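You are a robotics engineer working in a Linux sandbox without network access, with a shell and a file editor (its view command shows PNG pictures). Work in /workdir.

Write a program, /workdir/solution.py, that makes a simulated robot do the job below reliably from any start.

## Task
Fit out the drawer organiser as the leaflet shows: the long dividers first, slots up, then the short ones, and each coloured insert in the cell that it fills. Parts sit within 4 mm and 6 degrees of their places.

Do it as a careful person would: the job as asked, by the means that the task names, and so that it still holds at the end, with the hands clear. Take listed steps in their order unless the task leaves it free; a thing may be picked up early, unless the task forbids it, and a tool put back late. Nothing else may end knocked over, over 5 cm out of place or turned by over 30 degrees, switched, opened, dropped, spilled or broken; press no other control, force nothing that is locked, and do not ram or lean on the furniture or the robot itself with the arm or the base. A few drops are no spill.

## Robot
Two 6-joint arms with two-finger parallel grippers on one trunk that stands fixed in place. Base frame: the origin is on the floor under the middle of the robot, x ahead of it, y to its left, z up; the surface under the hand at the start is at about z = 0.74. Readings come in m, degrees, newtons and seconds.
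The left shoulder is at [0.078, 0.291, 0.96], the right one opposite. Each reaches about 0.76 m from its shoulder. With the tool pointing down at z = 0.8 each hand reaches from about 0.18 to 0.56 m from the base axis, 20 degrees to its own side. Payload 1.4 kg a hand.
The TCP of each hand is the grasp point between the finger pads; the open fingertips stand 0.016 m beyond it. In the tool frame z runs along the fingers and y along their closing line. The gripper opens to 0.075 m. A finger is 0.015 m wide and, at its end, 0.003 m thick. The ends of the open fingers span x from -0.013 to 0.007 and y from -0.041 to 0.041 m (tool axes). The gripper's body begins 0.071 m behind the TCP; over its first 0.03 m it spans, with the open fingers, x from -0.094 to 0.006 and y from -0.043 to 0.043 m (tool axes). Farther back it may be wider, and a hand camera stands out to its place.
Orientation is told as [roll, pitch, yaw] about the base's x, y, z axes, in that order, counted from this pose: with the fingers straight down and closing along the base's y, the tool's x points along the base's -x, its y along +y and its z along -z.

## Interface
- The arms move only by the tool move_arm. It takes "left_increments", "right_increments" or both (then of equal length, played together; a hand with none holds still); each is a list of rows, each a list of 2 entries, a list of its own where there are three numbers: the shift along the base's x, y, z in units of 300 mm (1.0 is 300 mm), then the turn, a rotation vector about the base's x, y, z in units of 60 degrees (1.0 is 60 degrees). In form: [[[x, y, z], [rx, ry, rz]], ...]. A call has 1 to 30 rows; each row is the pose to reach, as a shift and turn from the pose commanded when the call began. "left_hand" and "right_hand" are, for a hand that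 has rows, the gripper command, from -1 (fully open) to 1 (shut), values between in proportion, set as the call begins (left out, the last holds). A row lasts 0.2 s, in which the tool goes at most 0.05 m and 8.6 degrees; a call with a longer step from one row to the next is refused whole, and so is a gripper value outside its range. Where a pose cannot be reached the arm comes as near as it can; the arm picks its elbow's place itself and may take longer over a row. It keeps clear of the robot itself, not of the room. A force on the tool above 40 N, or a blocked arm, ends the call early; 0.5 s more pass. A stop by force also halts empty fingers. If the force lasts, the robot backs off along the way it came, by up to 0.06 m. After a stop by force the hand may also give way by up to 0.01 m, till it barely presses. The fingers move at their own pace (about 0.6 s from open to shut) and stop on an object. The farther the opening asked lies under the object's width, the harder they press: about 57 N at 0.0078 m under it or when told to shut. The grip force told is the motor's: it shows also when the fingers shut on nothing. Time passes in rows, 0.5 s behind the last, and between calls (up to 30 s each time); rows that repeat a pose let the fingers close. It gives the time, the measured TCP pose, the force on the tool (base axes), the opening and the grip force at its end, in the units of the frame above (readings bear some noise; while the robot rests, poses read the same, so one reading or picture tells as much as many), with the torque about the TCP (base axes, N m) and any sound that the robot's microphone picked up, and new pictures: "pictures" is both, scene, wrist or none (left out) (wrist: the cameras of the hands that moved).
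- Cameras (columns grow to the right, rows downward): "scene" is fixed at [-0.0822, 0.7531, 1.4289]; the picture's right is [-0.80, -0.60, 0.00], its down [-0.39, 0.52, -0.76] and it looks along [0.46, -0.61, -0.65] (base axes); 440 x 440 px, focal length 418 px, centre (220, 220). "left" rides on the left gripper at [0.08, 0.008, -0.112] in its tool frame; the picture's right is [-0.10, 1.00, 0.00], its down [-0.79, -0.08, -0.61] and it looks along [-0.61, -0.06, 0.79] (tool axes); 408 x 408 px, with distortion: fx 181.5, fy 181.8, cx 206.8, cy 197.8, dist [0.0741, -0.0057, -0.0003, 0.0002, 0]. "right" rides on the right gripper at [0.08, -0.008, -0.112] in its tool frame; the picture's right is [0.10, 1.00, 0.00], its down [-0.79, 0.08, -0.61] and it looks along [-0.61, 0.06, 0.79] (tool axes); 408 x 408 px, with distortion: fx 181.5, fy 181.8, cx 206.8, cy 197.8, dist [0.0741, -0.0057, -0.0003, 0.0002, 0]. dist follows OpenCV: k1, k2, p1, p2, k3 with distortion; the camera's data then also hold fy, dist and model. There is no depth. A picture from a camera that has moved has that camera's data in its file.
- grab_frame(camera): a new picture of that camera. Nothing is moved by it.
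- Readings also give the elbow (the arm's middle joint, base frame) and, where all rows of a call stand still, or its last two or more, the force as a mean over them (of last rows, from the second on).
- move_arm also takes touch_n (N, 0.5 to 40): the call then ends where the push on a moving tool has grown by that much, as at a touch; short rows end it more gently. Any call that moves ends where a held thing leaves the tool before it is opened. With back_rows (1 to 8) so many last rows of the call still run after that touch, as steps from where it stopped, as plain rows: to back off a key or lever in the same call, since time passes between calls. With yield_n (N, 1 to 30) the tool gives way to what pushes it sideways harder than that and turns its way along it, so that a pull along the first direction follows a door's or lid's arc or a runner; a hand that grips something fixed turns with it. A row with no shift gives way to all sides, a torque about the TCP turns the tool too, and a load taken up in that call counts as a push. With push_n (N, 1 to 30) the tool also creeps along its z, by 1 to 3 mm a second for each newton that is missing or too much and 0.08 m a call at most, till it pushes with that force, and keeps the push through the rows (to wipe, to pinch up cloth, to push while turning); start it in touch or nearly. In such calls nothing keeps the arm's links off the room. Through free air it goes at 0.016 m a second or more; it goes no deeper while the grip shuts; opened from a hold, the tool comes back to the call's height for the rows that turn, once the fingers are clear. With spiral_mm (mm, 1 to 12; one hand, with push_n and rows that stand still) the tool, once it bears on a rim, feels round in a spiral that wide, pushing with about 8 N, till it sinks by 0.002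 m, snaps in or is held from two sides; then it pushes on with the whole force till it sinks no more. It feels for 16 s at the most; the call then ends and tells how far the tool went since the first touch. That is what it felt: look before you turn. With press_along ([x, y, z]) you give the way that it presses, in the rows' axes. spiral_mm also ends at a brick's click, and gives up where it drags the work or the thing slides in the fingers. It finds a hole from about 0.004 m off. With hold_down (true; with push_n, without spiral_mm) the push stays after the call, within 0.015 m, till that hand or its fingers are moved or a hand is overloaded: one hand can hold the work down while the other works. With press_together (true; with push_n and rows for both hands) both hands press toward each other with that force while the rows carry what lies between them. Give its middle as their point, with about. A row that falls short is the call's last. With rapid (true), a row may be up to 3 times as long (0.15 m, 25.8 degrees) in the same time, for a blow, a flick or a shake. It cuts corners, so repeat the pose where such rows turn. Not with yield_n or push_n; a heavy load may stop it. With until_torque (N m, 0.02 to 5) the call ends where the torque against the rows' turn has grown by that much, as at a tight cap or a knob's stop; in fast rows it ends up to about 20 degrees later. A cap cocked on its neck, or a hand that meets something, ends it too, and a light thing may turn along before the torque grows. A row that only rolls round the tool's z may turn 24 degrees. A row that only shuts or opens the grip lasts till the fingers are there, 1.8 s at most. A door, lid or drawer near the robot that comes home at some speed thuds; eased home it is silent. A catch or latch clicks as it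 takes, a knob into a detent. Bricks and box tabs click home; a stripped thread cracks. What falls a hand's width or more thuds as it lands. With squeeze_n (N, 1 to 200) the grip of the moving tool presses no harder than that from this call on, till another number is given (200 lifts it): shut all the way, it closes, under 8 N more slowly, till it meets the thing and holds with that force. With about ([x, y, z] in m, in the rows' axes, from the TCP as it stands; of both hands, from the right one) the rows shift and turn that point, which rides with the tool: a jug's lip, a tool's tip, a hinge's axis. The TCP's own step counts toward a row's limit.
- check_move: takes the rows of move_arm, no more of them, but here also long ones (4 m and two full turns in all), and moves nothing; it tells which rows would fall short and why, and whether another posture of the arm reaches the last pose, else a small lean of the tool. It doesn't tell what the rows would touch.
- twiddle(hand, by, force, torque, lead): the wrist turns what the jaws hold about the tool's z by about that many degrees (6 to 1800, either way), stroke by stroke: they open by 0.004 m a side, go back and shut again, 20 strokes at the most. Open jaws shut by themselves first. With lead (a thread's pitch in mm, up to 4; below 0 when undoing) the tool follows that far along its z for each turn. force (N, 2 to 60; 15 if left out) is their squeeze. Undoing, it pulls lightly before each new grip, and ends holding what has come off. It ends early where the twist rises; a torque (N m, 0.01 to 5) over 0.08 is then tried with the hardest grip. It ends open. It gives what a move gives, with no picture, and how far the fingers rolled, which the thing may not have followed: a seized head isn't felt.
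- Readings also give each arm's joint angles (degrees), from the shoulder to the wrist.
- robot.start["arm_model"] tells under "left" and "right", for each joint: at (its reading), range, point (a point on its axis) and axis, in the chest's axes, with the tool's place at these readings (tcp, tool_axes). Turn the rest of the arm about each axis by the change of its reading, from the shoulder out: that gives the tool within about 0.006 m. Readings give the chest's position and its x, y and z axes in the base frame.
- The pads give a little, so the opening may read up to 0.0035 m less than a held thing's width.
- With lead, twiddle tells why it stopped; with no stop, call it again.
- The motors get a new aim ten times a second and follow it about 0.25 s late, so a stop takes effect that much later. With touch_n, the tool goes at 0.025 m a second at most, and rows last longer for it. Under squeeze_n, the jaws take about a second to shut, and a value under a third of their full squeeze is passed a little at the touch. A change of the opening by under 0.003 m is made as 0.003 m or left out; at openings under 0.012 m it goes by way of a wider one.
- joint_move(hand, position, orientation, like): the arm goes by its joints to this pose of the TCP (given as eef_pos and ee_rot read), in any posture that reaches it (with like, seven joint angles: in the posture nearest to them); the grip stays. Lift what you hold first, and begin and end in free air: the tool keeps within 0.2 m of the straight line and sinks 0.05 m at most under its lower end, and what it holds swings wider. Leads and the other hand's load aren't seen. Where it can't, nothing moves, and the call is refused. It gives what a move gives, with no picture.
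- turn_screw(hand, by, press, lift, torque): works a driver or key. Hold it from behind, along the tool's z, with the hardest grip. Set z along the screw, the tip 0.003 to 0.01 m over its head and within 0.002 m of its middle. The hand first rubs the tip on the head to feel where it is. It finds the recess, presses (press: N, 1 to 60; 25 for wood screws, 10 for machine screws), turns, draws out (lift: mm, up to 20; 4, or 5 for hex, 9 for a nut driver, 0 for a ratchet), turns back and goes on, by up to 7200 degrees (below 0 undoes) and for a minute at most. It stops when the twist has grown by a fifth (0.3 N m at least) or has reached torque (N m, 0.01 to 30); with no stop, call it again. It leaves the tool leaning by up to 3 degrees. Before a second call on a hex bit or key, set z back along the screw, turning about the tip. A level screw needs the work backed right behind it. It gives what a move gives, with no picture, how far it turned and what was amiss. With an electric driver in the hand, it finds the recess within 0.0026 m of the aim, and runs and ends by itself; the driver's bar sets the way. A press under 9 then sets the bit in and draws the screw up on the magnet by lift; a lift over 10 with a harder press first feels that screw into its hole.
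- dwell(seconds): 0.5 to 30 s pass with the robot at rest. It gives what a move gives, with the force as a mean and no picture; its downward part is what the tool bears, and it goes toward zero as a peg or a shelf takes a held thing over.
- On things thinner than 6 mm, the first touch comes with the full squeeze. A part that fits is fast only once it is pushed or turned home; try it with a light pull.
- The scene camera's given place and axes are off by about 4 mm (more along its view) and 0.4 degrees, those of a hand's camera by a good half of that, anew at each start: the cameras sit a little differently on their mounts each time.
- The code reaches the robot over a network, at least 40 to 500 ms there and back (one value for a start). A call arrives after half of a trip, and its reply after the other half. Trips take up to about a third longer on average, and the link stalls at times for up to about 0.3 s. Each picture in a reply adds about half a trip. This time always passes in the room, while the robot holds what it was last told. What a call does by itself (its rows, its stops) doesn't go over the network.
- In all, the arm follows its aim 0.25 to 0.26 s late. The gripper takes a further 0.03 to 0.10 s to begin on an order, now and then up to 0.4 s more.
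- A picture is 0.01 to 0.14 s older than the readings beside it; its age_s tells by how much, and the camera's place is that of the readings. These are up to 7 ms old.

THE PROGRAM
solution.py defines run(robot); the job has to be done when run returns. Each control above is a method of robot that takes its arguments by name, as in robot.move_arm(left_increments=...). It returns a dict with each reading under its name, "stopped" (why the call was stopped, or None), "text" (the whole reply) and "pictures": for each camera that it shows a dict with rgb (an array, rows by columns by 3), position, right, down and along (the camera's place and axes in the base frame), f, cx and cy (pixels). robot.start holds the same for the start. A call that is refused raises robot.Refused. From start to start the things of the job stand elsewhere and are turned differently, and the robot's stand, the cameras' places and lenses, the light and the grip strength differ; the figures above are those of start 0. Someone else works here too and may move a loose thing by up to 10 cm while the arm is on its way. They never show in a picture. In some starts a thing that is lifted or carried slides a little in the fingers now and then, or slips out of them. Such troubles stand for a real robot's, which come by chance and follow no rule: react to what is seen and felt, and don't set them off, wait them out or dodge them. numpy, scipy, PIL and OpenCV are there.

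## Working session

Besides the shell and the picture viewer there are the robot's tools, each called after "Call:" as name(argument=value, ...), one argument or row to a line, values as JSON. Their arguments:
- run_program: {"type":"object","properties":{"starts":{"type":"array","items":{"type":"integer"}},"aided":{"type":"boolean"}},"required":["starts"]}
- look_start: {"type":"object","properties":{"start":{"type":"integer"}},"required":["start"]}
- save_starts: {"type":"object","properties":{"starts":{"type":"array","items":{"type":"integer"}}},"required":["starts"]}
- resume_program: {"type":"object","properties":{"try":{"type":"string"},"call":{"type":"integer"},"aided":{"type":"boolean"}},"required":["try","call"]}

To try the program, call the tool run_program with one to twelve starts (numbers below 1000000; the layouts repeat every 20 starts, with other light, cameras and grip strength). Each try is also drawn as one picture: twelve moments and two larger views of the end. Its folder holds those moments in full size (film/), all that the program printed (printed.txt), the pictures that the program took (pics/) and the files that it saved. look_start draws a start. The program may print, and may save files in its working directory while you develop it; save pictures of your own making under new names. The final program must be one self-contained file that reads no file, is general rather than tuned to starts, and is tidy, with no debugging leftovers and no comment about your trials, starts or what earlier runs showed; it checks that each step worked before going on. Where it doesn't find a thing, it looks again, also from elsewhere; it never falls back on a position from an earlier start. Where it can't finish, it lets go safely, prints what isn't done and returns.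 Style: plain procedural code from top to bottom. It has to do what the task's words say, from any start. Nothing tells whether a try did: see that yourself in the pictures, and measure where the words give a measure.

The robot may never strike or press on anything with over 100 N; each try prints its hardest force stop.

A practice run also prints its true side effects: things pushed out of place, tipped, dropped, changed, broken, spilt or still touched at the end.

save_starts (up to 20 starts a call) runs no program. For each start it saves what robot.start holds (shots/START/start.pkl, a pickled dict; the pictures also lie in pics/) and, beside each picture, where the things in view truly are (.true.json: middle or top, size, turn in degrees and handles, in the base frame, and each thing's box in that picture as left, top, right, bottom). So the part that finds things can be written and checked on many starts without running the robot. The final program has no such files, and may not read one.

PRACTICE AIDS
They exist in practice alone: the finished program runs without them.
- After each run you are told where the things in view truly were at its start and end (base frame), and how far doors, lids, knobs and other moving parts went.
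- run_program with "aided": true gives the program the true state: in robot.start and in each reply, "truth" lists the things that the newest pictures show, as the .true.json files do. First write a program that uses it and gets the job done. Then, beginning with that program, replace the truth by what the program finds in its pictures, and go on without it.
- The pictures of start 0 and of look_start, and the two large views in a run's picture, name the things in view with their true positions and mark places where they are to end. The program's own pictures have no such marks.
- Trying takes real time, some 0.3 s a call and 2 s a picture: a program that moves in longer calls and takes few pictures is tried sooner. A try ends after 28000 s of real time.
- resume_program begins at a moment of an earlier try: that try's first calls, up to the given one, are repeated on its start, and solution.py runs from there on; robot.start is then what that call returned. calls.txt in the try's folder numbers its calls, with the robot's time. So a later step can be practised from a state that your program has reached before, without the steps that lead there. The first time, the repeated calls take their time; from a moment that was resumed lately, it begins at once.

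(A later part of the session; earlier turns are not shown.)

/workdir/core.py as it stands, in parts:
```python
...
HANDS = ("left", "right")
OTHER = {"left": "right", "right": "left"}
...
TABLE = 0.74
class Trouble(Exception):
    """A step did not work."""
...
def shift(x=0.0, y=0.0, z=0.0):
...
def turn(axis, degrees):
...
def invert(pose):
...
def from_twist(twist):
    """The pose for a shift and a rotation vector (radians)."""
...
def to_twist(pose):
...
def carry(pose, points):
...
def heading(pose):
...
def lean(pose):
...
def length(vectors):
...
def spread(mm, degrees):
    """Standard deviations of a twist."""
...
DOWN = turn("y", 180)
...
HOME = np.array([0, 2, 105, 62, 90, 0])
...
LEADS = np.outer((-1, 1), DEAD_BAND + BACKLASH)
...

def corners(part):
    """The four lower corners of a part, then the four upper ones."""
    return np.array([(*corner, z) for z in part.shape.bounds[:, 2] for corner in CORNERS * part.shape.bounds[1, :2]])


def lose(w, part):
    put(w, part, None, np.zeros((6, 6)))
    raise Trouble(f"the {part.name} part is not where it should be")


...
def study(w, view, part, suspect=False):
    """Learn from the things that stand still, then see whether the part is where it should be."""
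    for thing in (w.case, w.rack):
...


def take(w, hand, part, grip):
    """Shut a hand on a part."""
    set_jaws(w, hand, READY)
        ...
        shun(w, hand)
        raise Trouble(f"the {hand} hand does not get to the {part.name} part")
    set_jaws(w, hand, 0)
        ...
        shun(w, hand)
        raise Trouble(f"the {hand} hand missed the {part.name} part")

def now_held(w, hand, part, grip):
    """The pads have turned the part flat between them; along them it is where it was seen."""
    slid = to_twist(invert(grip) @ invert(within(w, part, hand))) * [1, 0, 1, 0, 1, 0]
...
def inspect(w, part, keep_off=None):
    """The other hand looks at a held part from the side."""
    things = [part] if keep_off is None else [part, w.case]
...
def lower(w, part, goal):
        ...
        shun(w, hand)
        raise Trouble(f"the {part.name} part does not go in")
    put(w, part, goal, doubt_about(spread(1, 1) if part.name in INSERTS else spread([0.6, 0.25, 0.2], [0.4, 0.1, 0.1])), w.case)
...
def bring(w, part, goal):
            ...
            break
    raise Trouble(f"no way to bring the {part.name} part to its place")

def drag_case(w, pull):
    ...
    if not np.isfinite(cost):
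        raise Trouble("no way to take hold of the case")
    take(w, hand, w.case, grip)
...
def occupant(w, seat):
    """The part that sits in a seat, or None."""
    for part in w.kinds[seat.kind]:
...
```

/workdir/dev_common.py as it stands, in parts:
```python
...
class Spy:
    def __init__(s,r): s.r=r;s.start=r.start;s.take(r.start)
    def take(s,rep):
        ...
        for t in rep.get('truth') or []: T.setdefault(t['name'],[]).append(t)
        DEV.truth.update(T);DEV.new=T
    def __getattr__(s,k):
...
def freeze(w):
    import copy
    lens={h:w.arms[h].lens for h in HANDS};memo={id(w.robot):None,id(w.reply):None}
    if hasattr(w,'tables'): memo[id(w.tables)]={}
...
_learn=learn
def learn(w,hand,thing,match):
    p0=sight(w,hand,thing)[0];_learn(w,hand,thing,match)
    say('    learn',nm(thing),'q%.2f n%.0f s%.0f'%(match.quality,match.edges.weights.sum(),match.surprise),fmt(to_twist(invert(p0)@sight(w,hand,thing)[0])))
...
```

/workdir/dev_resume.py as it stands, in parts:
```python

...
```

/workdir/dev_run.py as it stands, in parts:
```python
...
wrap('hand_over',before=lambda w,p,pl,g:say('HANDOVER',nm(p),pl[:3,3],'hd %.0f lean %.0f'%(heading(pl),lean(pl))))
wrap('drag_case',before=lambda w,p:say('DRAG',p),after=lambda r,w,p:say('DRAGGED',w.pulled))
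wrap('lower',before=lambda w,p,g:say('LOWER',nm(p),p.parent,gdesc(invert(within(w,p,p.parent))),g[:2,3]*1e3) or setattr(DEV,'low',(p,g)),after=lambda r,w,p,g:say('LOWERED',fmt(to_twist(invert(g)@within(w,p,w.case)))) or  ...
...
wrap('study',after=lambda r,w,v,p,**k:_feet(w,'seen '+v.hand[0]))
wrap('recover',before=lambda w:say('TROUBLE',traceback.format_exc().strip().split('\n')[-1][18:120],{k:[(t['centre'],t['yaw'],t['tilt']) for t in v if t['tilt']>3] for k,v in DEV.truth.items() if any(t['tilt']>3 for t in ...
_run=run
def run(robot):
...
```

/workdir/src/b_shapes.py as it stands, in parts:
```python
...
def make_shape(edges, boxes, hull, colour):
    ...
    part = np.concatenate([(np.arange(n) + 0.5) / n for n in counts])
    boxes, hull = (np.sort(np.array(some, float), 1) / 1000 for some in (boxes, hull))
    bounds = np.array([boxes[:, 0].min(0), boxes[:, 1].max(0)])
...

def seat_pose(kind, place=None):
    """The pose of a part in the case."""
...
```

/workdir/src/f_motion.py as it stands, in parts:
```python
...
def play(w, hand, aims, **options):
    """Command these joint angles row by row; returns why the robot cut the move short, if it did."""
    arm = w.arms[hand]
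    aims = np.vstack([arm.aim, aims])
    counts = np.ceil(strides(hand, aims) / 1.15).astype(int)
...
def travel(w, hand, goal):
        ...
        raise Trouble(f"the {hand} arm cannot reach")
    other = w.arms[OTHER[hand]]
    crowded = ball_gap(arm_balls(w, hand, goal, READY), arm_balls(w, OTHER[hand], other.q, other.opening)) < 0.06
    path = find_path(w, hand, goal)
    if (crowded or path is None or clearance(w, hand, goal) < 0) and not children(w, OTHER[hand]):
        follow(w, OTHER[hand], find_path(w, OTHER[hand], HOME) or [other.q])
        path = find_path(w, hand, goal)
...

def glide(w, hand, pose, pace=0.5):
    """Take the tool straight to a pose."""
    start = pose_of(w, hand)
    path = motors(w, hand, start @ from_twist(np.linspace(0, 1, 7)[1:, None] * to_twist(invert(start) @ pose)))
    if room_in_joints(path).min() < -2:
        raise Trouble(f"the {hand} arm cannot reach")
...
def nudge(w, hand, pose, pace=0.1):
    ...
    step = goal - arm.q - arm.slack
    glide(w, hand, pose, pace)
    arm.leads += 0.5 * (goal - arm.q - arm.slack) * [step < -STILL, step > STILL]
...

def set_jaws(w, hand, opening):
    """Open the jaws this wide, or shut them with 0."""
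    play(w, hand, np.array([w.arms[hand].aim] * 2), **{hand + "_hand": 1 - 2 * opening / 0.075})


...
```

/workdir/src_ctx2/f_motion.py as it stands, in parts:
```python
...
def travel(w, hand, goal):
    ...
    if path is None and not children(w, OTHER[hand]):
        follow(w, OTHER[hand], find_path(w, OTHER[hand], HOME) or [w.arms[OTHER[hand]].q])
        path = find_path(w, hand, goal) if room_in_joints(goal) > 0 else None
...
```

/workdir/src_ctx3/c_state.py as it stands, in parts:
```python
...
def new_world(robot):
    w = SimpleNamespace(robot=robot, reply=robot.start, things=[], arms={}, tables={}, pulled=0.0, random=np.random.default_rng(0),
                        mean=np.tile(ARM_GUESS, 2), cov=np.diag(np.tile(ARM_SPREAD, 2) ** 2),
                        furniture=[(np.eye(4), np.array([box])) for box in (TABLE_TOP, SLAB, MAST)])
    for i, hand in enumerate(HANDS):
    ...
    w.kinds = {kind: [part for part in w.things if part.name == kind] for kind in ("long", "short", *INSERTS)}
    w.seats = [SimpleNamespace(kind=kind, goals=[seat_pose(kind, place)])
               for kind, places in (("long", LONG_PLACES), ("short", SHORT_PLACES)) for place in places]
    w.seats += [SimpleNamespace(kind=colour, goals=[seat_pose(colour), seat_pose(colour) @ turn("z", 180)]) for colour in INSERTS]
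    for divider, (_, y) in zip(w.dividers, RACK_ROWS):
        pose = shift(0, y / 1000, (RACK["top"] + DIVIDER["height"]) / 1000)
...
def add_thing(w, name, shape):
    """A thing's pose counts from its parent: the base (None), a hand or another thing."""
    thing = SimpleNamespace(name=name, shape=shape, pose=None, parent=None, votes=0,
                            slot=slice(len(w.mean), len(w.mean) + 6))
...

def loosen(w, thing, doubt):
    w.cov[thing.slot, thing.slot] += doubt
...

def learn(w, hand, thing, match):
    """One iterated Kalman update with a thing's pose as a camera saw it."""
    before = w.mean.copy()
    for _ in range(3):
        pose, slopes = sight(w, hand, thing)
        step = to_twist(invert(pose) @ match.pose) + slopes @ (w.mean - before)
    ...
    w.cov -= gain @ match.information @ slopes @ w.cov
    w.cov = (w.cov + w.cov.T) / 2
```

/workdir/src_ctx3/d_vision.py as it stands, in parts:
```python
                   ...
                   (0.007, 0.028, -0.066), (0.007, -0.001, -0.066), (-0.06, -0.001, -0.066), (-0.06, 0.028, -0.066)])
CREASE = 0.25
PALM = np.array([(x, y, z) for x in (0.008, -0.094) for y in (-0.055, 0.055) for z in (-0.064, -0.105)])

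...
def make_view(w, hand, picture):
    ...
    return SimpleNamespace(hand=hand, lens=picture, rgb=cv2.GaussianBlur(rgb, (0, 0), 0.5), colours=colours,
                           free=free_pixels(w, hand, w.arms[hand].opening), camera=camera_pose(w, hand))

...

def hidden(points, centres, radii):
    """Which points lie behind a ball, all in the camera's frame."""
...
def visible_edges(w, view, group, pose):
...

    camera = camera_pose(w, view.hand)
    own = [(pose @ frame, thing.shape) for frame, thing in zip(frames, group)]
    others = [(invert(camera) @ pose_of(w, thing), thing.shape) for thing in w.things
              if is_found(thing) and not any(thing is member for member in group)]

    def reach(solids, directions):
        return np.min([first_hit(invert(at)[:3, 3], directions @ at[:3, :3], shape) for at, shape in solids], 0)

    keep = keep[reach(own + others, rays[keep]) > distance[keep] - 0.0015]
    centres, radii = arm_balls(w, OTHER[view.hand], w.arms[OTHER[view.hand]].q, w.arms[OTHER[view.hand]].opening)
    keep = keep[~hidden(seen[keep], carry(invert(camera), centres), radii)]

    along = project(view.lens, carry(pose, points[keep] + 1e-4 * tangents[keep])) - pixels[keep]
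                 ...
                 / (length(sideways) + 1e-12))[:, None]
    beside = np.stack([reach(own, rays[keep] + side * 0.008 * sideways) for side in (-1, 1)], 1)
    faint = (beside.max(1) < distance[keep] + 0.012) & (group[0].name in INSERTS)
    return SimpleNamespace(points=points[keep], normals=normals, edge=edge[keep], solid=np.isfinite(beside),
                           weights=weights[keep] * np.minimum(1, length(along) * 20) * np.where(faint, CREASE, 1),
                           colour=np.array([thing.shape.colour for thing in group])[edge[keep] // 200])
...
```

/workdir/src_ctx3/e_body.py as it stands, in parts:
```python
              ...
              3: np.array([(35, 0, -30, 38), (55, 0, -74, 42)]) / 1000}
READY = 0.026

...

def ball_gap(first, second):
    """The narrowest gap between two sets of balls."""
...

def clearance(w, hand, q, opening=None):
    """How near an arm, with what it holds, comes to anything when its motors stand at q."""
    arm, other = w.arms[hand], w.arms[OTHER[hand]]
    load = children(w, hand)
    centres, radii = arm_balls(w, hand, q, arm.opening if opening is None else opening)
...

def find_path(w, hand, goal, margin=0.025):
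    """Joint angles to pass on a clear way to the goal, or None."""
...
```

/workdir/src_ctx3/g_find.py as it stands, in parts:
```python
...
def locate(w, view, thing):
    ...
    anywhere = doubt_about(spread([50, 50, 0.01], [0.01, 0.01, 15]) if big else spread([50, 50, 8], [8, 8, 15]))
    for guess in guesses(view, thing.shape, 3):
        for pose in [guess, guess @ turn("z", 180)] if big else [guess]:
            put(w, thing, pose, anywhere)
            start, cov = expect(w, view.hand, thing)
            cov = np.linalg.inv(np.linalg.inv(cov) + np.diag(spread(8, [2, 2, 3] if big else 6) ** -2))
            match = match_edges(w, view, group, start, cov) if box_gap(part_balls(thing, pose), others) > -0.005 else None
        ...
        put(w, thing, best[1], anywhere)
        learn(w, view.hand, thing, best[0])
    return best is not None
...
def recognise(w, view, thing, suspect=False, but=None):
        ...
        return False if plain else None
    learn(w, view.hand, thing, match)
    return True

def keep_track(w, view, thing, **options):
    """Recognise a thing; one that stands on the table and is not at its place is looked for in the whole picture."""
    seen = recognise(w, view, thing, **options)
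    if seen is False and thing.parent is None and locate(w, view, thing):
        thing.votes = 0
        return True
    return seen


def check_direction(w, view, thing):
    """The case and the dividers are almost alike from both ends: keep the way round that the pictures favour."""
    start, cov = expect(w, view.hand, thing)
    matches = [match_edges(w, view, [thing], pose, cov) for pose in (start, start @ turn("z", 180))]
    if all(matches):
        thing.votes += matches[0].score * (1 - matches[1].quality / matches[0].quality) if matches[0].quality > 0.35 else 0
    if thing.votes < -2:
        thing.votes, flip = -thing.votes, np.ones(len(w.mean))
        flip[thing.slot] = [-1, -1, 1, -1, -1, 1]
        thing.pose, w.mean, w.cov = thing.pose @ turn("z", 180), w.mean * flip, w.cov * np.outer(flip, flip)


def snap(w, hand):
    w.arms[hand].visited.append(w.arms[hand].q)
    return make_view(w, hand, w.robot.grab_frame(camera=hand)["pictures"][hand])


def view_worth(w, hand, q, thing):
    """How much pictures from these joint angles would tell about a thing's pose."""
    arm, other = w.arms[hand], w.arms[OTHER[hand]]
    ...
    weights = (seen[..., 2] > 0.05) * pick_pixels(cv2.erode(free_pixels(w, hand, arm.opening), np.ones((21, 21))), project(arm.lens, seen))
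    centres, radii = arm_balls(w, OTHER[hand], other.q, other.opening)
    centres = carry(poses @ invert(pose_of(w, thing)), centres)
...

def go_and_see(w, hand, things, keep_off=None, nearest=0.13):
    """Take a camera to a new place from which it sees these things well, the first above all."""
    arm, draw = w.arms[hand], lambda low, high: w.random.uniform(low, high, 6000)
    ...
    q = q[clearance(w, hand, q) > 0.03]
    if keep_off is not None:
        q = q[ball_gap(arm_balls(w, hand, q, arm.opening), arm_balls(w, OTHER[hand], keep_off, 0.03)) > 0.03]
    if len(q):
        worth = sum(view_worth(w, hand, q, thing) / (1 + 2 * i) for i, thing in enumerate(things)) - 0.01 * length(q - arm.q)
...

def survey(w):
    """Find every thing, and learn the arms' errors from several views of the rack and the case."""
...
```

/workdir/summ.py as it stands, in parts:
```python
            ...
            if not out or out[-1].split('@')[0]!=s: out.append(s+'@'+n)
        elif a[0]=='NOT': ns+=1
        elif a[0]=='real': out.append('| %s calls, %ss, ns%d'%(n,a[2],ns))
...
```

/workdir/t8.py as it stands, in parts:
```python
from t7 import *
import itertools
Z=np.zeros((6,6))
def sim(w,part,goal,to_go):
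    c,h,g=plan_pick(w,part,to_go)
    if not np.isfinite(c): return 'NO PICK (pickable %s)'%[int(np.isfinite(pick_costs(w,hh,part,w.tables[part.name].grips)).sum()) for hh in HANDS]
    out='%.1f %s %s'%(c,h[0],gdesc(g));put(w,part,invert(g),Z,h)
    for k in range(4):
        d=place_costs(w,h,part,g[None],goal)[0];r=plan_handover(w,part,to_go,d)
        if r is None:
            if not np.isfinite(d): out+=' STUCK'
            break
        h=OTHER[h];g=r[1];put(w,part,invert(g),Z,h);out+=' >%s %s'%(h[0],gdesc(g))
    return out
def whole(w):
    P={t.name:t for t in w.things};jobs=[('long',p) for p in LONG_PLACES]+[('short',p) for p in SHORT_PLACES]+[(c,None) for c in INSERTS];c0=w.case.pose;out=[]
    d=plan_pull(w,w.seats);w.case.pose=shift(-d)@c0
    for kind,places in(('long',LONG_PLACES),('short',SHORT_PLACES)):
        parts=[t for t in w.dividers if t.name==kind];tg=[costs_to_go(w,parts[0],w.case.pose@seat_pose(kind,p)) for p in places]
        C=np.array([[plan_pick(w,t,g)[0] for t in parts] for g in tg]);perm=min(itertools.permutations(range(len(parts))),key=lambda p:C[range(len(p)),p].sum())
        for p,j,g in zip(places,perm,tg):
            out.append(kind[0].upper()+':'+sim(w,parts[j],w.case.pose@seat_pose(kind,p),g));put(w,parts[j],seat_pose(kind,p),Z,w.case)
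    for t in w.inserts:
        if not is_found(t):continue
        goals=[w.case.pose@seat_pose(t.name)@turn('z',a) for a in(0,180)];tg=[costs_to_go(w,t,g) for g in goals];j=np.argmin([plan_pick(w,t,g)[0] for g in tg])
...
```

```bash
cd /workdir && python3 - <<'E'
def sub(f,a,b,n=1):
    s=open(f).read();assert a in s,(f,a);open(f,'w').write(s.replace(a,b,n))
sub('src/f_motion.py','''def glide(w, hand, pose, pace=0.5):
    """Take the tool straight to a pose."""
    start = pose_of(w, hand)
    path = motors(w, hand, start @ from_twist(np.linspace(0, 1, 7)[1:, None] * to_twist(invert(start) @ pose)))
''','''def glide(w, hand, *poses, pace=0.5):
    """Take the tool straight to one pose after the other."""
    path = np.vstack([motors(w, hand, a @ from_twist(np.linspace(0, 1, 7)[1:, None] * to_twist(invert(a) @ b)))
                      for a, b in zip([pose_of(w, hand), *poses], poses)])
''')
sub('src/f_motion.py','glide(w, hand, pose, pace)','glide(w, hand, pose, pace=pace)')
E
cat > dev_x.py <<'E'

def cocked(part, corner, degrees, inset):
    foot, (x, y) = shift(*corners(part)[corner]), CORNERS[corner]
    return shift(-x * inset, -y * inset) @ foot @ turn("y", x * degrees) @ turn("x", -y * degrees) @ invert(foot)
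def run(robot):
    w=restore(robot,'016_start3',131);p=w.kinds['blue'][0];hand=p.parent;arm=w.arms[hand]
    goal=min([s for s in w.seats if s.kind=='blue'][0].goals,key=lambda g:length(to_twist(invert(g)@within(w,p,w.case))[3:]))
    DEV.low=(p,goal)
    def tool(h,d=(0,0),tip=np.eye(4)): return shift(z=h)@pose_of(w,w.case)@shift(d[0]/1e3,d[1]/1e3)@goal@tip@invert(within(w,p,hand))
    def tr(tag): 
        t=DEV.truth['blue insert'][0];c=DEV.truth['bamboo case'][0];say('TRUE',tag,(invert(tpose(c,.74))@np.r_[t['centre'],1])[:3]*1e3-goal[:3,3]*1e3,'est',(within(w,p,w.case)[:3,3]-goal[:3,3])*1e3,t['tilt'],c['centre'],c['yaw'],DEV.reply[hand+'_ft_force'])
    try:
      loosen(w,p,.3*leeway(w,p))
      for k,d in enumerate([(0,0),(0,0),(0,0),(0,0),(3,0),(0,3),(-2,0),(0,-3),(3,3),(3,-3),(-2,3),(-2,-3)]):
        c=k%4;tip=cocked(p,c,8,.0035)
        say('TRY',c,d,room_in_joints(motors(w,hand,tool(DEPTH,d,tip))))
        glide(w,hand,tool(.08,d,tip),pace=.3)
        for hs in ((0.021,0.014),(0.009,0.004)):
            for h in hs: nudge(w,hand,tool(DEPTH+h,d,tip))
        for e in HANDS: study(w,snap(w,e),p)
        tr('above')
        F=corners(p)[c:c+1];z=(carry(invert(goal)@within(w,p,w.case),F)-F)[0,2]
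        glide(w,hand,shift(z=DEPTH-.0045-z)@pose_of(w,hand),pace=.1)
        glide(w,hand,tool(DEPTH-.0045,d,cocked(p,c,8,-.005)),tool(DEPTH-.014,d,cocked(p,c,0,-.004)),pace=.1)
        study(w,snap(w,'left'),p);tr('in')
        glide(w,hand,tool(.08),pace=.3)
    except Exception: say(traceback.format_exc(limit=-5))
E
python3 build.py dev_common.py dev_run.py dev_resume.py dev_x.py
```

```text
(no output)
```

Call:
resume_program(
  try="016_start3",
  call=327,
  aided=true,
)

```text
start 3: the program ran to its end; ended at 572 s after 37 calls; force stops 0; side effects: do bin blue is still touched; picture: runs/018_start3/film.png
truly, at the start (base frame, m): bamboo case middle [0.414, -0.024, 0.769], turned -92.0 degrees; long divider middle [0.399, 0.408, 0.774], turned 7.0 degrees; long divider middle [0.405, 0.361, 0.774], turned -173.0 degrees; short divider middle [0.41, 0.313, 0.774], turned 7.0 degrees; short divider middle [0.416, 0.265, 0.774], turned 7.0 degrees; short divider middle [0.421, 0.218, 0.774], turned -173.0 degrees; red insert middle [0.407, -0.355, 0.783], turned -172.0 degrees; yellow insert middle [0.538, -0.363, 0.783], turned 46.0 degrees; green insert middle [0.288, -0.454, 0.778], turned -56.0 degrees; blue insert middle [0.512, -0.259, 0.783], turned -17.0 degrees; bin board middle [0.444, -0.374, 0.744], turned -80.0 degrees; divider board middle [0.41, 0.313, 0.752], turned -83.0 degrees
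truly, at the end (base frame, m): bamboo case middle [0.413, -0.025, 0.769], turned -91.0 degrees; long divider middle [0.432, -0.025, 0.773], turned -91.0 degrees; long divider middle [0.357, -0.024, 0.773], turned -91.0 degrees; short divider middle [0.415, 0.075, 0.773], turned -1.0 degrees; short divider middle [0.414, 0.004, 0.773], turned -1.0 degrees; short divider middle [0.412, -0.081, 0.773], turned -1.0 degrees; red insert middle [0.483, 0.102, 0.782], turned -91.0 degrees; yellow insert middle [0.538, -0.363, 0.783], turned 46.0 degrees; green insert middle [0.288, -0.454, 0.778], turned -56.0 degrees; blue insert middle [0.333, 0.045, 0.868], turned 89.0 degrees; divider board middle [0.41, 0.313, 0.752], turned -83.0 degrees; leaflet middle [0.715, -0.03, 0.873], turned -86.0 degrees
```

```bash
cd /workdir && grep -E "TRUE|TRY|TEXT|Trace|Error|Trouble" runs/018_start3/log.txt | cut -c1-200 | head -70
```

```text
  0 TRY 0 (0, 0) 33.6252179829674
  7 TRUE above [-3.42 -4.92 61.  ] est [-2.93 -4.36 59.56] 10 [0.414, -0.024, 0.769] -92.0 [2.0, 3.3, 1.0]
 11 TRUE in [-2.53 -1.89 34.  ] est [ 0.07 -1.56 33.76] 2 [0.414, -0.024, 0.769] -92.0 [5.7, 8.8, -1.3]
 12 TRY 1 (0, 0) 54.49413468063805
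 19 TRUE above [-0.53 -1.82 61.  ] est [ 0.29 -1.93 60.38] 10 [0.414, -0.024, 0.769] -92.0 [-0.5, -0.2, 1.4]
 23 TRUE in [-0.02 -0.64 37.  ] est [ 3.46 -1.85 35.25] 1 [0.413, -0.025, 0.769] -91.0 [-6.8, -8.3, -1.5]
 24 TRY 2 (0, 0) 36.50653887481392
 31 TRUE above [-2.06  1.33 61.  ] est [-1.92  1.33 59.83] 11 [0.413, -0.025, 0.769] -91.0 [2.9, 2.4, 2.7]
 35 TRUE in [ 0.92  2.38 37.  ] est [ 3.89  1.88 36.2 ] 1 [0.413, -0.025, 0.769] -91.0 [-1.2, -2.2, 0.7]
 36 TRY 3 (0, 0) 16.266483147390105
 37   TEXT None right hand out of reach, approached as far as the arm can: row 15 (row 15: the arm would meet the other arm; short by 0.003 m and 3.0 degrees)
 37 Traceback (most recent call last):
    raise Trouble(f"the {hand} arm was stopped: {stop}")
<run_path>.Trouble: the right arm was stopped: out of reach
```

```bash
cd /workdir && grep -h -B2 "NOT SEEN" runs/016_start*/log.txt | grep -E "NOT SEEN" | awk '{print $4}' | sort | uniq -c; grep -n -A22 "DRAG -" runs/016_start2/log.txt | cut -c1-140; tail -22 runs/016_start2/calls.txt | cut -c1-160; grep -n "TROUBLE" -B12 runs/016_start1/log.txt | head -30 | cut -c1-160; python3 - <<'E'
import json,glob
for f in sorted(glob.glob('shots/0/pics/*scene*true.json')): print(open(f).read()[:900])
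E
```

```text
      1 long0
      2 long1
      7 rack
      2 short4
      4 yellow
1154:543 DRAG -0.029865450009905786
1155-543 TAKE right case -160,-14,50/90:-14
1156-547 snap 222 right t=788 cam [ 36.3 -29.1  91.8]
1157-547     learn rack q0.80 n99 s4 [1.4 0.8 2.3 | 0.10 -0.23 -0.03]
1158-547     learn case q0.71 n577 s5 [-2.7 -1.9 -0.5 | 0.05 0.06 -0.13]
1159-550 snap 223 right t=793 cam [ 36.3 -28.   87.5]
1160-550     learn rack q0.81 n34 s1 [0.3 0.5 1.2 | 0.06 -0.12 0.10]
1161-550     learn case q0.72 n397 s5 [0.6 0.4 -0.2 | 0.01 0.00 0.00]
1162-551   shut 0.01
1163-561 snap 224 right t=818 cam [ 38.4 -29.1  91.7]
1164-561     learn rack q0.79 n90 s2 [0.9 0.1 1.3 | 0.05 -0.15 0.07]
1165-561     learn case q0.70 n563 s2 [-3.2 0.4 -0.3 | 0.05 0.05 -0.04]
1166-563 snap 225 right t=820 cam [ 50.7 -40.8  94.2]
1167-563     learn rack q0.93 n78 s4 [1.4 -1.7 -0.6 | -0.09 -0.09 0.08]
1168-563     learn case q0.70 n870 s12 [0.1 1.6 -0.1 | -0.00 -0.02 0.12]
1169-566 snap 226 right t=828 cam [25.3 -6.  98.4]
1170-566     learn case q0.74 n873 s7 [-0.4 2.0 -0.3 | 0.07 0.07 0.24]
1171-567 DRAGGED 0.04417542188256596
1172-569   true case [ -1.87   4.88 -30.68] yaw 0.5 lean 0.1/0
1173-569   true rack [ -7.72   2.81 -12.02] yaw 89.9 lean 0.0/0
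1174-569   true long0 [-1.47  5.87 -1.54] yaw 0.5 lean 0.2/0
1175-569   true long1 [-1.28  5.9  -1.91] yaw 0.5 lean 0.3/0
1176-569   true short2 [-0.22  7.31 -0.93] yaw -0.2 lean 4.0/0
548 790.7 s move_arm
549 792.6 s move_arm
550 792.7 s grab_frame
551 794.5 s move_arm
552 796.9 s move_arm
553 799.7 s move_arm
554 802.9 s move_arm
555 806.2 s move_arm
556 809.6 s move_arm
557 813.0 s move_arm
558 814.6 s move_arm
559 815.7 s move_arm
560 817.5 s move_arm
561 817.5 s grab_frame
562 820.2 s move_arm
563 820.3 s grab_frame
564 825.8 s move_arm
565 828.0 s move_arm
566 828.0 s grab_frame
567 832.4 s move_arm
568 833.2 s move_arm
569 834.0 s move_arm
415-178     learn short3 q0.68 n190 s0 [-0.6 -0.1 0.0 | 0.28 -0.01 0.00]
416-182 snap 74 left t=284 cam [27.3 17.8 83.6]
417-182     learn case q0.62 n345 s2 [0.4 -1.2 -0.6 | -0.10 0.03 -0.08]
418-182     learn rack q0.80 n132 s1 [0.2 0.0 -0.0 | -0.00 -0.02 -0.02]
419-182     learn short3 q0.58 n152 s0 [0.1 -0.1 -0.0 | 0.02 -0.00 -0.01]
420-183   shut 0.0049
421-185 snap 75 left t=288 cam [27.1 17.9 91.2]
422-185     learn case q0.66 n548 s3 [0.5 -1.0 -0.1 | -0.02 0.01 -0.08]
423-185     learn rack q0.82 n231 s1 [0.2 -0.2 0.0 | 0.02 -0.02 -0.01]
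424-185     learn short3 q0.53 n69 s0 [0.2 0.0 0.2 | 0.25 -0.25 0.02]
425-185 LOWER short3 left -14,0,9/0:-31 [-29.   0.]
426-187   TEXT stopped in row 5 (left hand): the held thing left the tool; the commanded pose is now the measured one stopped in row 5 (left hand): the held thi
427:187 TROUBLE : the left arm was stopped: stopped in row 5 (left hand): the held thing left the tool; the commanded  {}
428-193 snap 76 left t=303 cam [40.4 30.8 89.5]
429-193     learn case q0.63 n261 s8 [1.4 -2.0 0.5 | -0.05 -0.07 -0.18]
430-193     learn rack q0.61 n169 s5 [0.6 0.2 0.0 | 0.05 -0.09 -0.06]
431-193     learn short3 q0.60 n216 s29 [-4.7 -17.6 11.8 | -1.66 -0.94 2.22]
432-193     votes short3 1.1 -2
433-195 snap 77 left t=306 cam [42.6 26.4 92.3]
434-195     learn case q0.65 n408 s8 [0.3 -2.2 -0.4 | -0.26 -0.00 -0.03]
435-195     learn rack q0.59 n151 s2 [0.2 0.2 -0.2 | -0.01 -0.03 -0.03]
436-195     learn short3 q0.67 n222 s6 [5.4 -7.4 -3.9 | -1.32 0.73 -0.52]
437-195     votes short3 7.0 -3
438:195 TROUBLE : no way to take the short part {}
439:199 TROUBLE : no way to take the short part {}
440:203 TROUBLE : no way to take the short part {}
441:207 TROUBLE : no way to take the short part {}
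442:211 TROUBLE : no way to take the short part {}
443:215 TROUBLE : no way to take the short part {}
444:219 TROUBLE : no way to take the short part {}
{"time_s": 0.0, "things": [{"name": "bamboo case", "centre": [0.383, 0.053, 0.769], "size": [0.33, 0.24, 0.058], "yaw": -89.0, "tilt": 0, "foot_top_z": [0.74, 0.798], "box": [159, 155, 296, 272]}, {"name": "long divider", "centre": [0.437, 0.495, 0.774], "size": [0.316, 0.006, 0.05], "yaw": -9.0, "tilt": 0, "foot_top_z": [0.749, 0.799], "box": [44, 255, 135, 367]}, {"name": "long divider", "centre": [0.429, 0.447, 0.774], "size": [0.316, 0.006, 0.05], "yaw": 171.0, "tilt": 0, "foot_top_z": [0.749, 0.799], "box": [65, 245, 157, 350]}, {"name": "short divider", "centre": [0.421, 0.4, 0.774], "size": [0.226, 0.006, 0.05], "yaw": -9.0, "tilt": 0, "foot_top_z": [0.749, 0.799], "box": [95, 244, 163, 320]}, {"name": "short divider", "centre": [0.413, 0.353, 0.774], "size": [0.226, 0.006, 0.05], "yaw": -9.0, "tilt": 0, "foot_top_z": [0.749, 0.799], "box": [114, 234, 182, 307]}, {"name": "short d
```

```bash
cd /workdir && python3 - <<'E'
def sub(f,a,b,n=1):
    s=open(f).read();assert a in s,(f,a);open(f,'w').write(s.replace(a,b) if n==0 else s.replace(a,b,n))
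# ---- shapes
sub('src/b_shapes.py','''def seat_pose(kind, place=None):''','''def corners(part):
    """The four lower corners of a part, then the four upper ones."""
    return np.array([(*corner, z) for z in part.shape.bounds[:, 2] for corner in CORNERS * part.shape.bounds[1, :2]])


def seat_pose(kind, place=None):''')
# ---- state
f='src/c_state.py'
sub(f,'''    w = SimpleNamespace(robot=robot, reply=robot.start, things=[], arms={}, tables={}, pulled=0.0, random=np.random.default_rng(0),
                        mean=np.tile(ARM_GUESS, 2), cov=np.diag(np.tile(ARM_SPREAD, 2) ** 2),
''','''    w = SimpleNamespace(robot=robot, things=[], arms={}, tables={}, dragged=np.zeros(3), surveyed=False,
                        mean=np.tile(ARM_GUESS, 2), cov=np.diag(np.tile(ARM_SPREAD, 2) ** 2), random=np.random.default_rng(0),
''')
sub(f,'SimpleNamespace(kind=kind, goals=[seat_pose(kind, place)])','SimpleNamespace(kind=kind, stage=kind, tries=0, goals=[seat_pose(kind, place)])')
sub(f,'''    w.seats += [SimpleNamespace(kind=colour, goals=[seat_pose(colour), seat_pose(colour) @ turn("z", 180)]) for colour in INSERTS]
''','''    w.seats += [SimpleNamespace(kind=colour, stage="inserts", tries=0, goals=seat_pose(colour) @ turn("z", [0, 180]))
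                for colour in INSERTS]
''')
sub(f,'pose=None, parent=None, votes=0,','pose=None, parent=None, last=None, origin=None, votes=0,')
sub(f,'''def loosen(''','''def forget(w, thing):
    """The thing is lost; it will be sought around its last place."""
    if is_found(thing):
        thing.last = pose_of(w, thing)
    put(w, thing, None, 0)


def loosen(''')
sub(f,'''def learn(w, hand, thing, match):
    """One iterated Kalman update with a thing's pose as a camera saw it."""
    before = w.mean.copy()
    for _ in range(3):
        pose, slopes = sight(w, hand, thing)''','''def learn(w, view, thing, match):
    """One iterated Kalman update with a thing's pose as a camera saw it."""
    before = w.mean.copy()
    for _ in range(3):
        pose, slopes = sight(w, view.hand, thing)''')
sub(f,'''    w.cov = (w.cov + w.cov.T) / 2
''','''    w.cov = (w.cov + w.cov.T) / 2
    view.camera = camera_pose(w, view.hand)
''')
# ---- vision
f='src/d_vision.py'
sub(f,'''                           free=free_pixels(w, hand, w.arms[hand].opening), camera=camera_pose(w, hand))''','''                           free=free_pixels(w, hand, w.arms[hand].opening), camera=camera_pose(w, hand),
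                           other_arm=standing_balls(w, OTHER[hand]))''')
sub(f,'''    camera = camera_pose(w, view.hand)
    own =''','''    own =''')
sub(f,'others = [(invert(camera) @ pose_of','others = [(invert(view.camera) @ pose_of')
sub(f,'''    centres, radii = arm_balls(w, OTHER[view.hand], w.arms[OTHER[view.hand]].q, w.arms[OTHER[view.hand]].opening)
    keep = keep[~hidden(seen[keep], carry(invert(camera), centres), radii)]
''','''    keep = keep[~hidden(seen[keep], carry(invert(view.camera), view.other_arm[0]), view.other_arm[1])]
''')
sub(f,'''    def reach(solids, directions):
        return np.min([first_hit(invert(at)[:3, 3], directions @ at[:3, :3], shape) for at, shape in solids], 0)

    keep = keep[reach(own + others, rays[keep])''','''    keep = keep[nearest_hit(own + others, rays[keep])''')
sub(f,'np.stack([reach(own, rays','np.stack([nearest_hit(own, rays')
sub(f,'''def hidden(''','''def nearest_hit(solids, rays):
    """How far each ray from the camera goes till it meets one of these posed shapes."""
    return np.min([first_hit(invert(at)[:3, 3], rays @ at[:3, :3], shape) for at, shape in solids], 0)


def hidden(''')
sub(f,'CREASE = 0.25\n','')
sub(f,'np.where(faint, CREASE, 1)','np.where(faint, 0.25, 1)')
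# ---- body
f='src/e_body.py'
s=open(f).read();a=s.index('READY = 0.026');b=s.index('def ball_gap')
open(f,'w').write(s[:a]+'''HAND_RADII = np.r_[FINGER_BALLS[:, 3], FINGER_BALLS[:, 3], HAND_BALLS[:, 3]]
HAND = slice(0, len(HAND_RADII))
UPPER = slice(HAND.stop, HAND.stop + len(LINK_BALLS[1]))
LINKS = slice(HAND.stop + 1, None)
READY = 0.026


def hand_balls(tools, openings):
    """Centres and radii for a hand at these tool poses."""
    finger = FINGER_BALLS[:, :3] + np.multiply.outer(openings, [0, 0.5, 0])[..., None, :]
    body = np.broadcast_to(HAND_BALLS[:, :3], finger.shape[:-2] + (len(HAND_BALLS), 3))
    return carry(tools, np.concatenate([finger, finger * [1, -1, 1], body], -2)), HAND_RADII


def arm_balls(w, hand, q, openings, truly=True):
    """Centres and radii for an arm whose motors stand at q, truly or as the robot reckons."""
    errors = w.mean[w.arms[hand].slot] * truly
    frames = [foot_error(hand, errors) @ frame for frame in links(hand, q + joint_errors(hand, q, errors))]
    sets = [hand_balls(frames[6], openings)] + [(carry(frames[k], balls[:, :3]), balls[:, 3]) for k, balls in LINK_BALLS.items()]
    return np.concatenate([centres for centres, _ in sets], -2), np.concatenate([radii for _, radii in sets])


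def standing_balls(w, hand):
    return arm_balls(w, hand, w.arms[hand].q, w.arms[hand].opening)


def some(balls, which):
    return balls[0][..., which, :], balls[1][which]


'''+s[b:])
s=open(f).read();a=s.index('def clearance');b=s.index('def find_path')
open(f,'w').write(s[:a]+'''def clearance(w, hand, q):
    """How near an arm, with what it holds, comes to anything when its motors stand at q."""
    arm, load = w.arms[hand], children(w, hand)
    own, solids, other_arm = arm_balls(w, hand, q, arm.opening), surroundings(w, but=load), standing_balls(w, OTHER[hand])
    ends = [some(own, HAND)] + [part_balls(part, true_pose(hand, q, w.mean[arm.slot]) @ within(w, part, hand)) for part in load]
    return np.min([ball_gap(balls, some(own, UPPER)) for balls in ends]
                  + [np.minimum(box_gap(balls, solids), ball_gap(balls, other_arm)) for balls in ends + [some(own, LINKS)]], 0)


'''+s[b:])
sub('src/b_shapes.py','np.sort(np.array(some, float), 1) / 1000 for some in (boxes, hull))','np.sort(np.array(pairs, float), 1) / 1000 for pairs in (boxes, hull))')
# ---- motion
f='src/f_motion.py'
sub(f,'''    other = w.arms[OTHER[hand]]
    crowded = ball_gap(arm_balls(w, hand, goal, READY), arm_balls(w, OTHER[hand], other.q, other.opening)) < 0.06
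''','''    crowded = ball_gap(arm_balls(w, hand, goal, READY), standing_balls(w, OTHER[hand])) < 0.06
''')
sub(f,'or [other.q])','or [w.arms[OTHER[hand]].q])')
sub(f,'''def set_jaws(w, hand, opening):
    """Open the jaws this wide, or shut them with 0."""
    play(w, hand, np.array([w.arms[hand].aim] * 2), **{hand + "_hand": 1 - 2 * opening / 0.075})
''','''def set_jaws(w, hand, opening, squeeze=200):
    """Open the jaws this wide, or shut them with 0."""
    play(w, hand, np.array([w.arms[hand].aim] * 2), squeeze_n=squeeze, **{hand + "_hand": max(-1.0, 1 - 2 * opening / 0.075)})
''')
# ---- find
f='src/g_find.py'
sub(f,'''    for guess in guesses(view, thing.shape, 3):
        for pose in [guess, guess @ turn("z", 180)] if big else [guess]:
''','''    for guess in guesses(view, thing.shape, 3):
        for pose in guess @ turn("z", [0, 180 if big else 90]):
            if big and thing.last is not None and pose[:3, 0] @ thing.last[:3, 0] < 0:
                continue
''')
sub(f,'learn(w, view.hand, thing, best[0])','learn(w, view, thing, best[0])')
sub(f,'learn(w, view.hand, thing, match)','learn(w, view, thing, match)')
s=open(f).read();a=s.index('def keep_track');b=s.index('def snap')
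open(f,'w').write(s[:a]+'''def keep_track(w, view, thing, **options):
    """Recognise a thing; one that stands on the table and is not at its place is looked for in the whole picture."""
    seen = recognise(w, view, thing, **options)
    if seen is False and thing.parent is None and lean(pose_of(w, thing)) < 25 and thing.name not in DIVIDER:
        thing.last = pose_of(w, thing)
        if locate(w, view, thing):
            thing.votes = 0
            return True
    return seen


def check_direction(w, view, thing):
    """Inserts look much alike from all sides, the other things from both ends: keep the way that the pictures favour."""
    other_way, doubt = (turn("z", 90), leeway(w, thing)) if thing.name in INSERTS else (turn("z", 180), 0)
    start, cov = expect(w, view.hand, thing)
    kept, turned = (match_edges(w, view, [thing], pose, cov + doubt) for pose in (start, start @ other_way))
    if not (kept and turned and max(kept.quality, turned.quality) > 0.35):
        return
    thing.votes += max(kept.score, turned.score) * (kept.quality - turned.quality) / max(kept.quality, turned.quality)
    if thing.votes < -2:
        change = np.eye(len(w.mean))
        change[thing.slot, thing.slot] = np.kron(np.eye(2), other_way[:3, :3].T)
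        thing.votes, thing.pose, w.mean, w.cov = -thing.votes, thing.pose @ other_way, change @ w.mean, change @ w.cov @ change.T
        loosen(w, thing, doubt)
        learn(w, view, thing, turned)


'''+s[b:])
sub(f,'''    arm, other = w.arms[hand], w.arms[OTHER[hand]]
    chosen''','''    arm = w.arms[hand]
    chosen''')
sub(f,'centres, radii = arm_balls(w, OTHER[hand], other.q, other.opening)','centres, radii = standing_balls(w, OTHER[hand])')
sub(f,'''def go_and_see(w, hand, things, keep_off=None, nearest=0.13):
    """Take a camera to a new place from which it sees these things well, the first above all."""''','''def go_and_see(w, hand, things, keep_off=(), nearest=0.13):
    """Take a camera to a new place from which it sees these things well, clear of some postures of the other arm."""''')
sub(f,'''    if keep_off is not None:
        q = q[ball_gap(arm_balls(w, hand, q, arm.opening), arm_balls(w, OTHER[hand], keep_off, 0.03)) > 0.03]
''','''    for posture in keep_off:
        q = q[ball_gap(arm_balls(w, hand, q, arm.opening), arm_balls(w, OTHER[hand], posture, 0.03)) > 0.03]
''')
s=open(f).read();a=s.index('def survey')
open(f,'w').write(s[:a]+'''def near_hand(pose):
    return "left" if pose[1, 3] > 0 else "right"


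def survey(w):
    """Find every thing, and learn the arms' errors from several views of the rack and the case."""
    search(w, HANDS, [w.rack, w.case])
    rim = carry(pose_of(w, w.case), corners(w.case))
    w.furniture[3:] = [(shift(rim[:, 0].max(), rim[:, 1].mean(), TABLE) @ turn("y", 33), np.array([LEAFLET]))]
    search(w, HANDS[::-1], w.inserts)
    for hand in HANDS:
        beside = [thing for thing in [w.rack] * 3 + w.inserts if near_hand(pose_of(w, thing)) == hand]
        for target in [w.case] * 2 + beside:
            view = go_and_see(w, hand, [target]) if target.name not in INSERTS or target.votes < 10 else None
            for thing in [w.case, w.rack] + w.inserts:
                if view and keep_track(w, view, thing) and (thing is target or thing.name in INSERTS):
                    for part in children(w, thing) or [thing]:
                        check_direction(w, view, part)
        travel(w, hand, HOME)
    w.surveyed = True


''')
E
cat > src/gg_hunt.py <<'E'
# ---------------------------------------------------------------- finding a part that has fallen

CUBE_TURNS = from_twist(np.c_[np.zeros((24, 3)), Rotation.create_group("O").as_rotvec()])
SLANTS = np.arange(8) * np.pi / 8


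def clues(w, view, part):
    """Pixel by pixel: the distance to what is known, the part's colour, and edges of each slant that nothing explains."""
    lens, size = view.lens, view.free.shape
    pixels = np.dstack(np.meshgrid(np.arange(size[1]), np.arange(size[0]))).reshape(-1, 1, 2) + 0.5
    matrix = np.array([[lens["f"], 0, lens["cx"]], [0, lens["fy"], lens["cy"]], [0, 0, 1]])
    rays = np.c_[cv2.undistortPoints(pixels, matrix, np.array(lens["dist"]))[:, 0], np.ones(len(pixels))]
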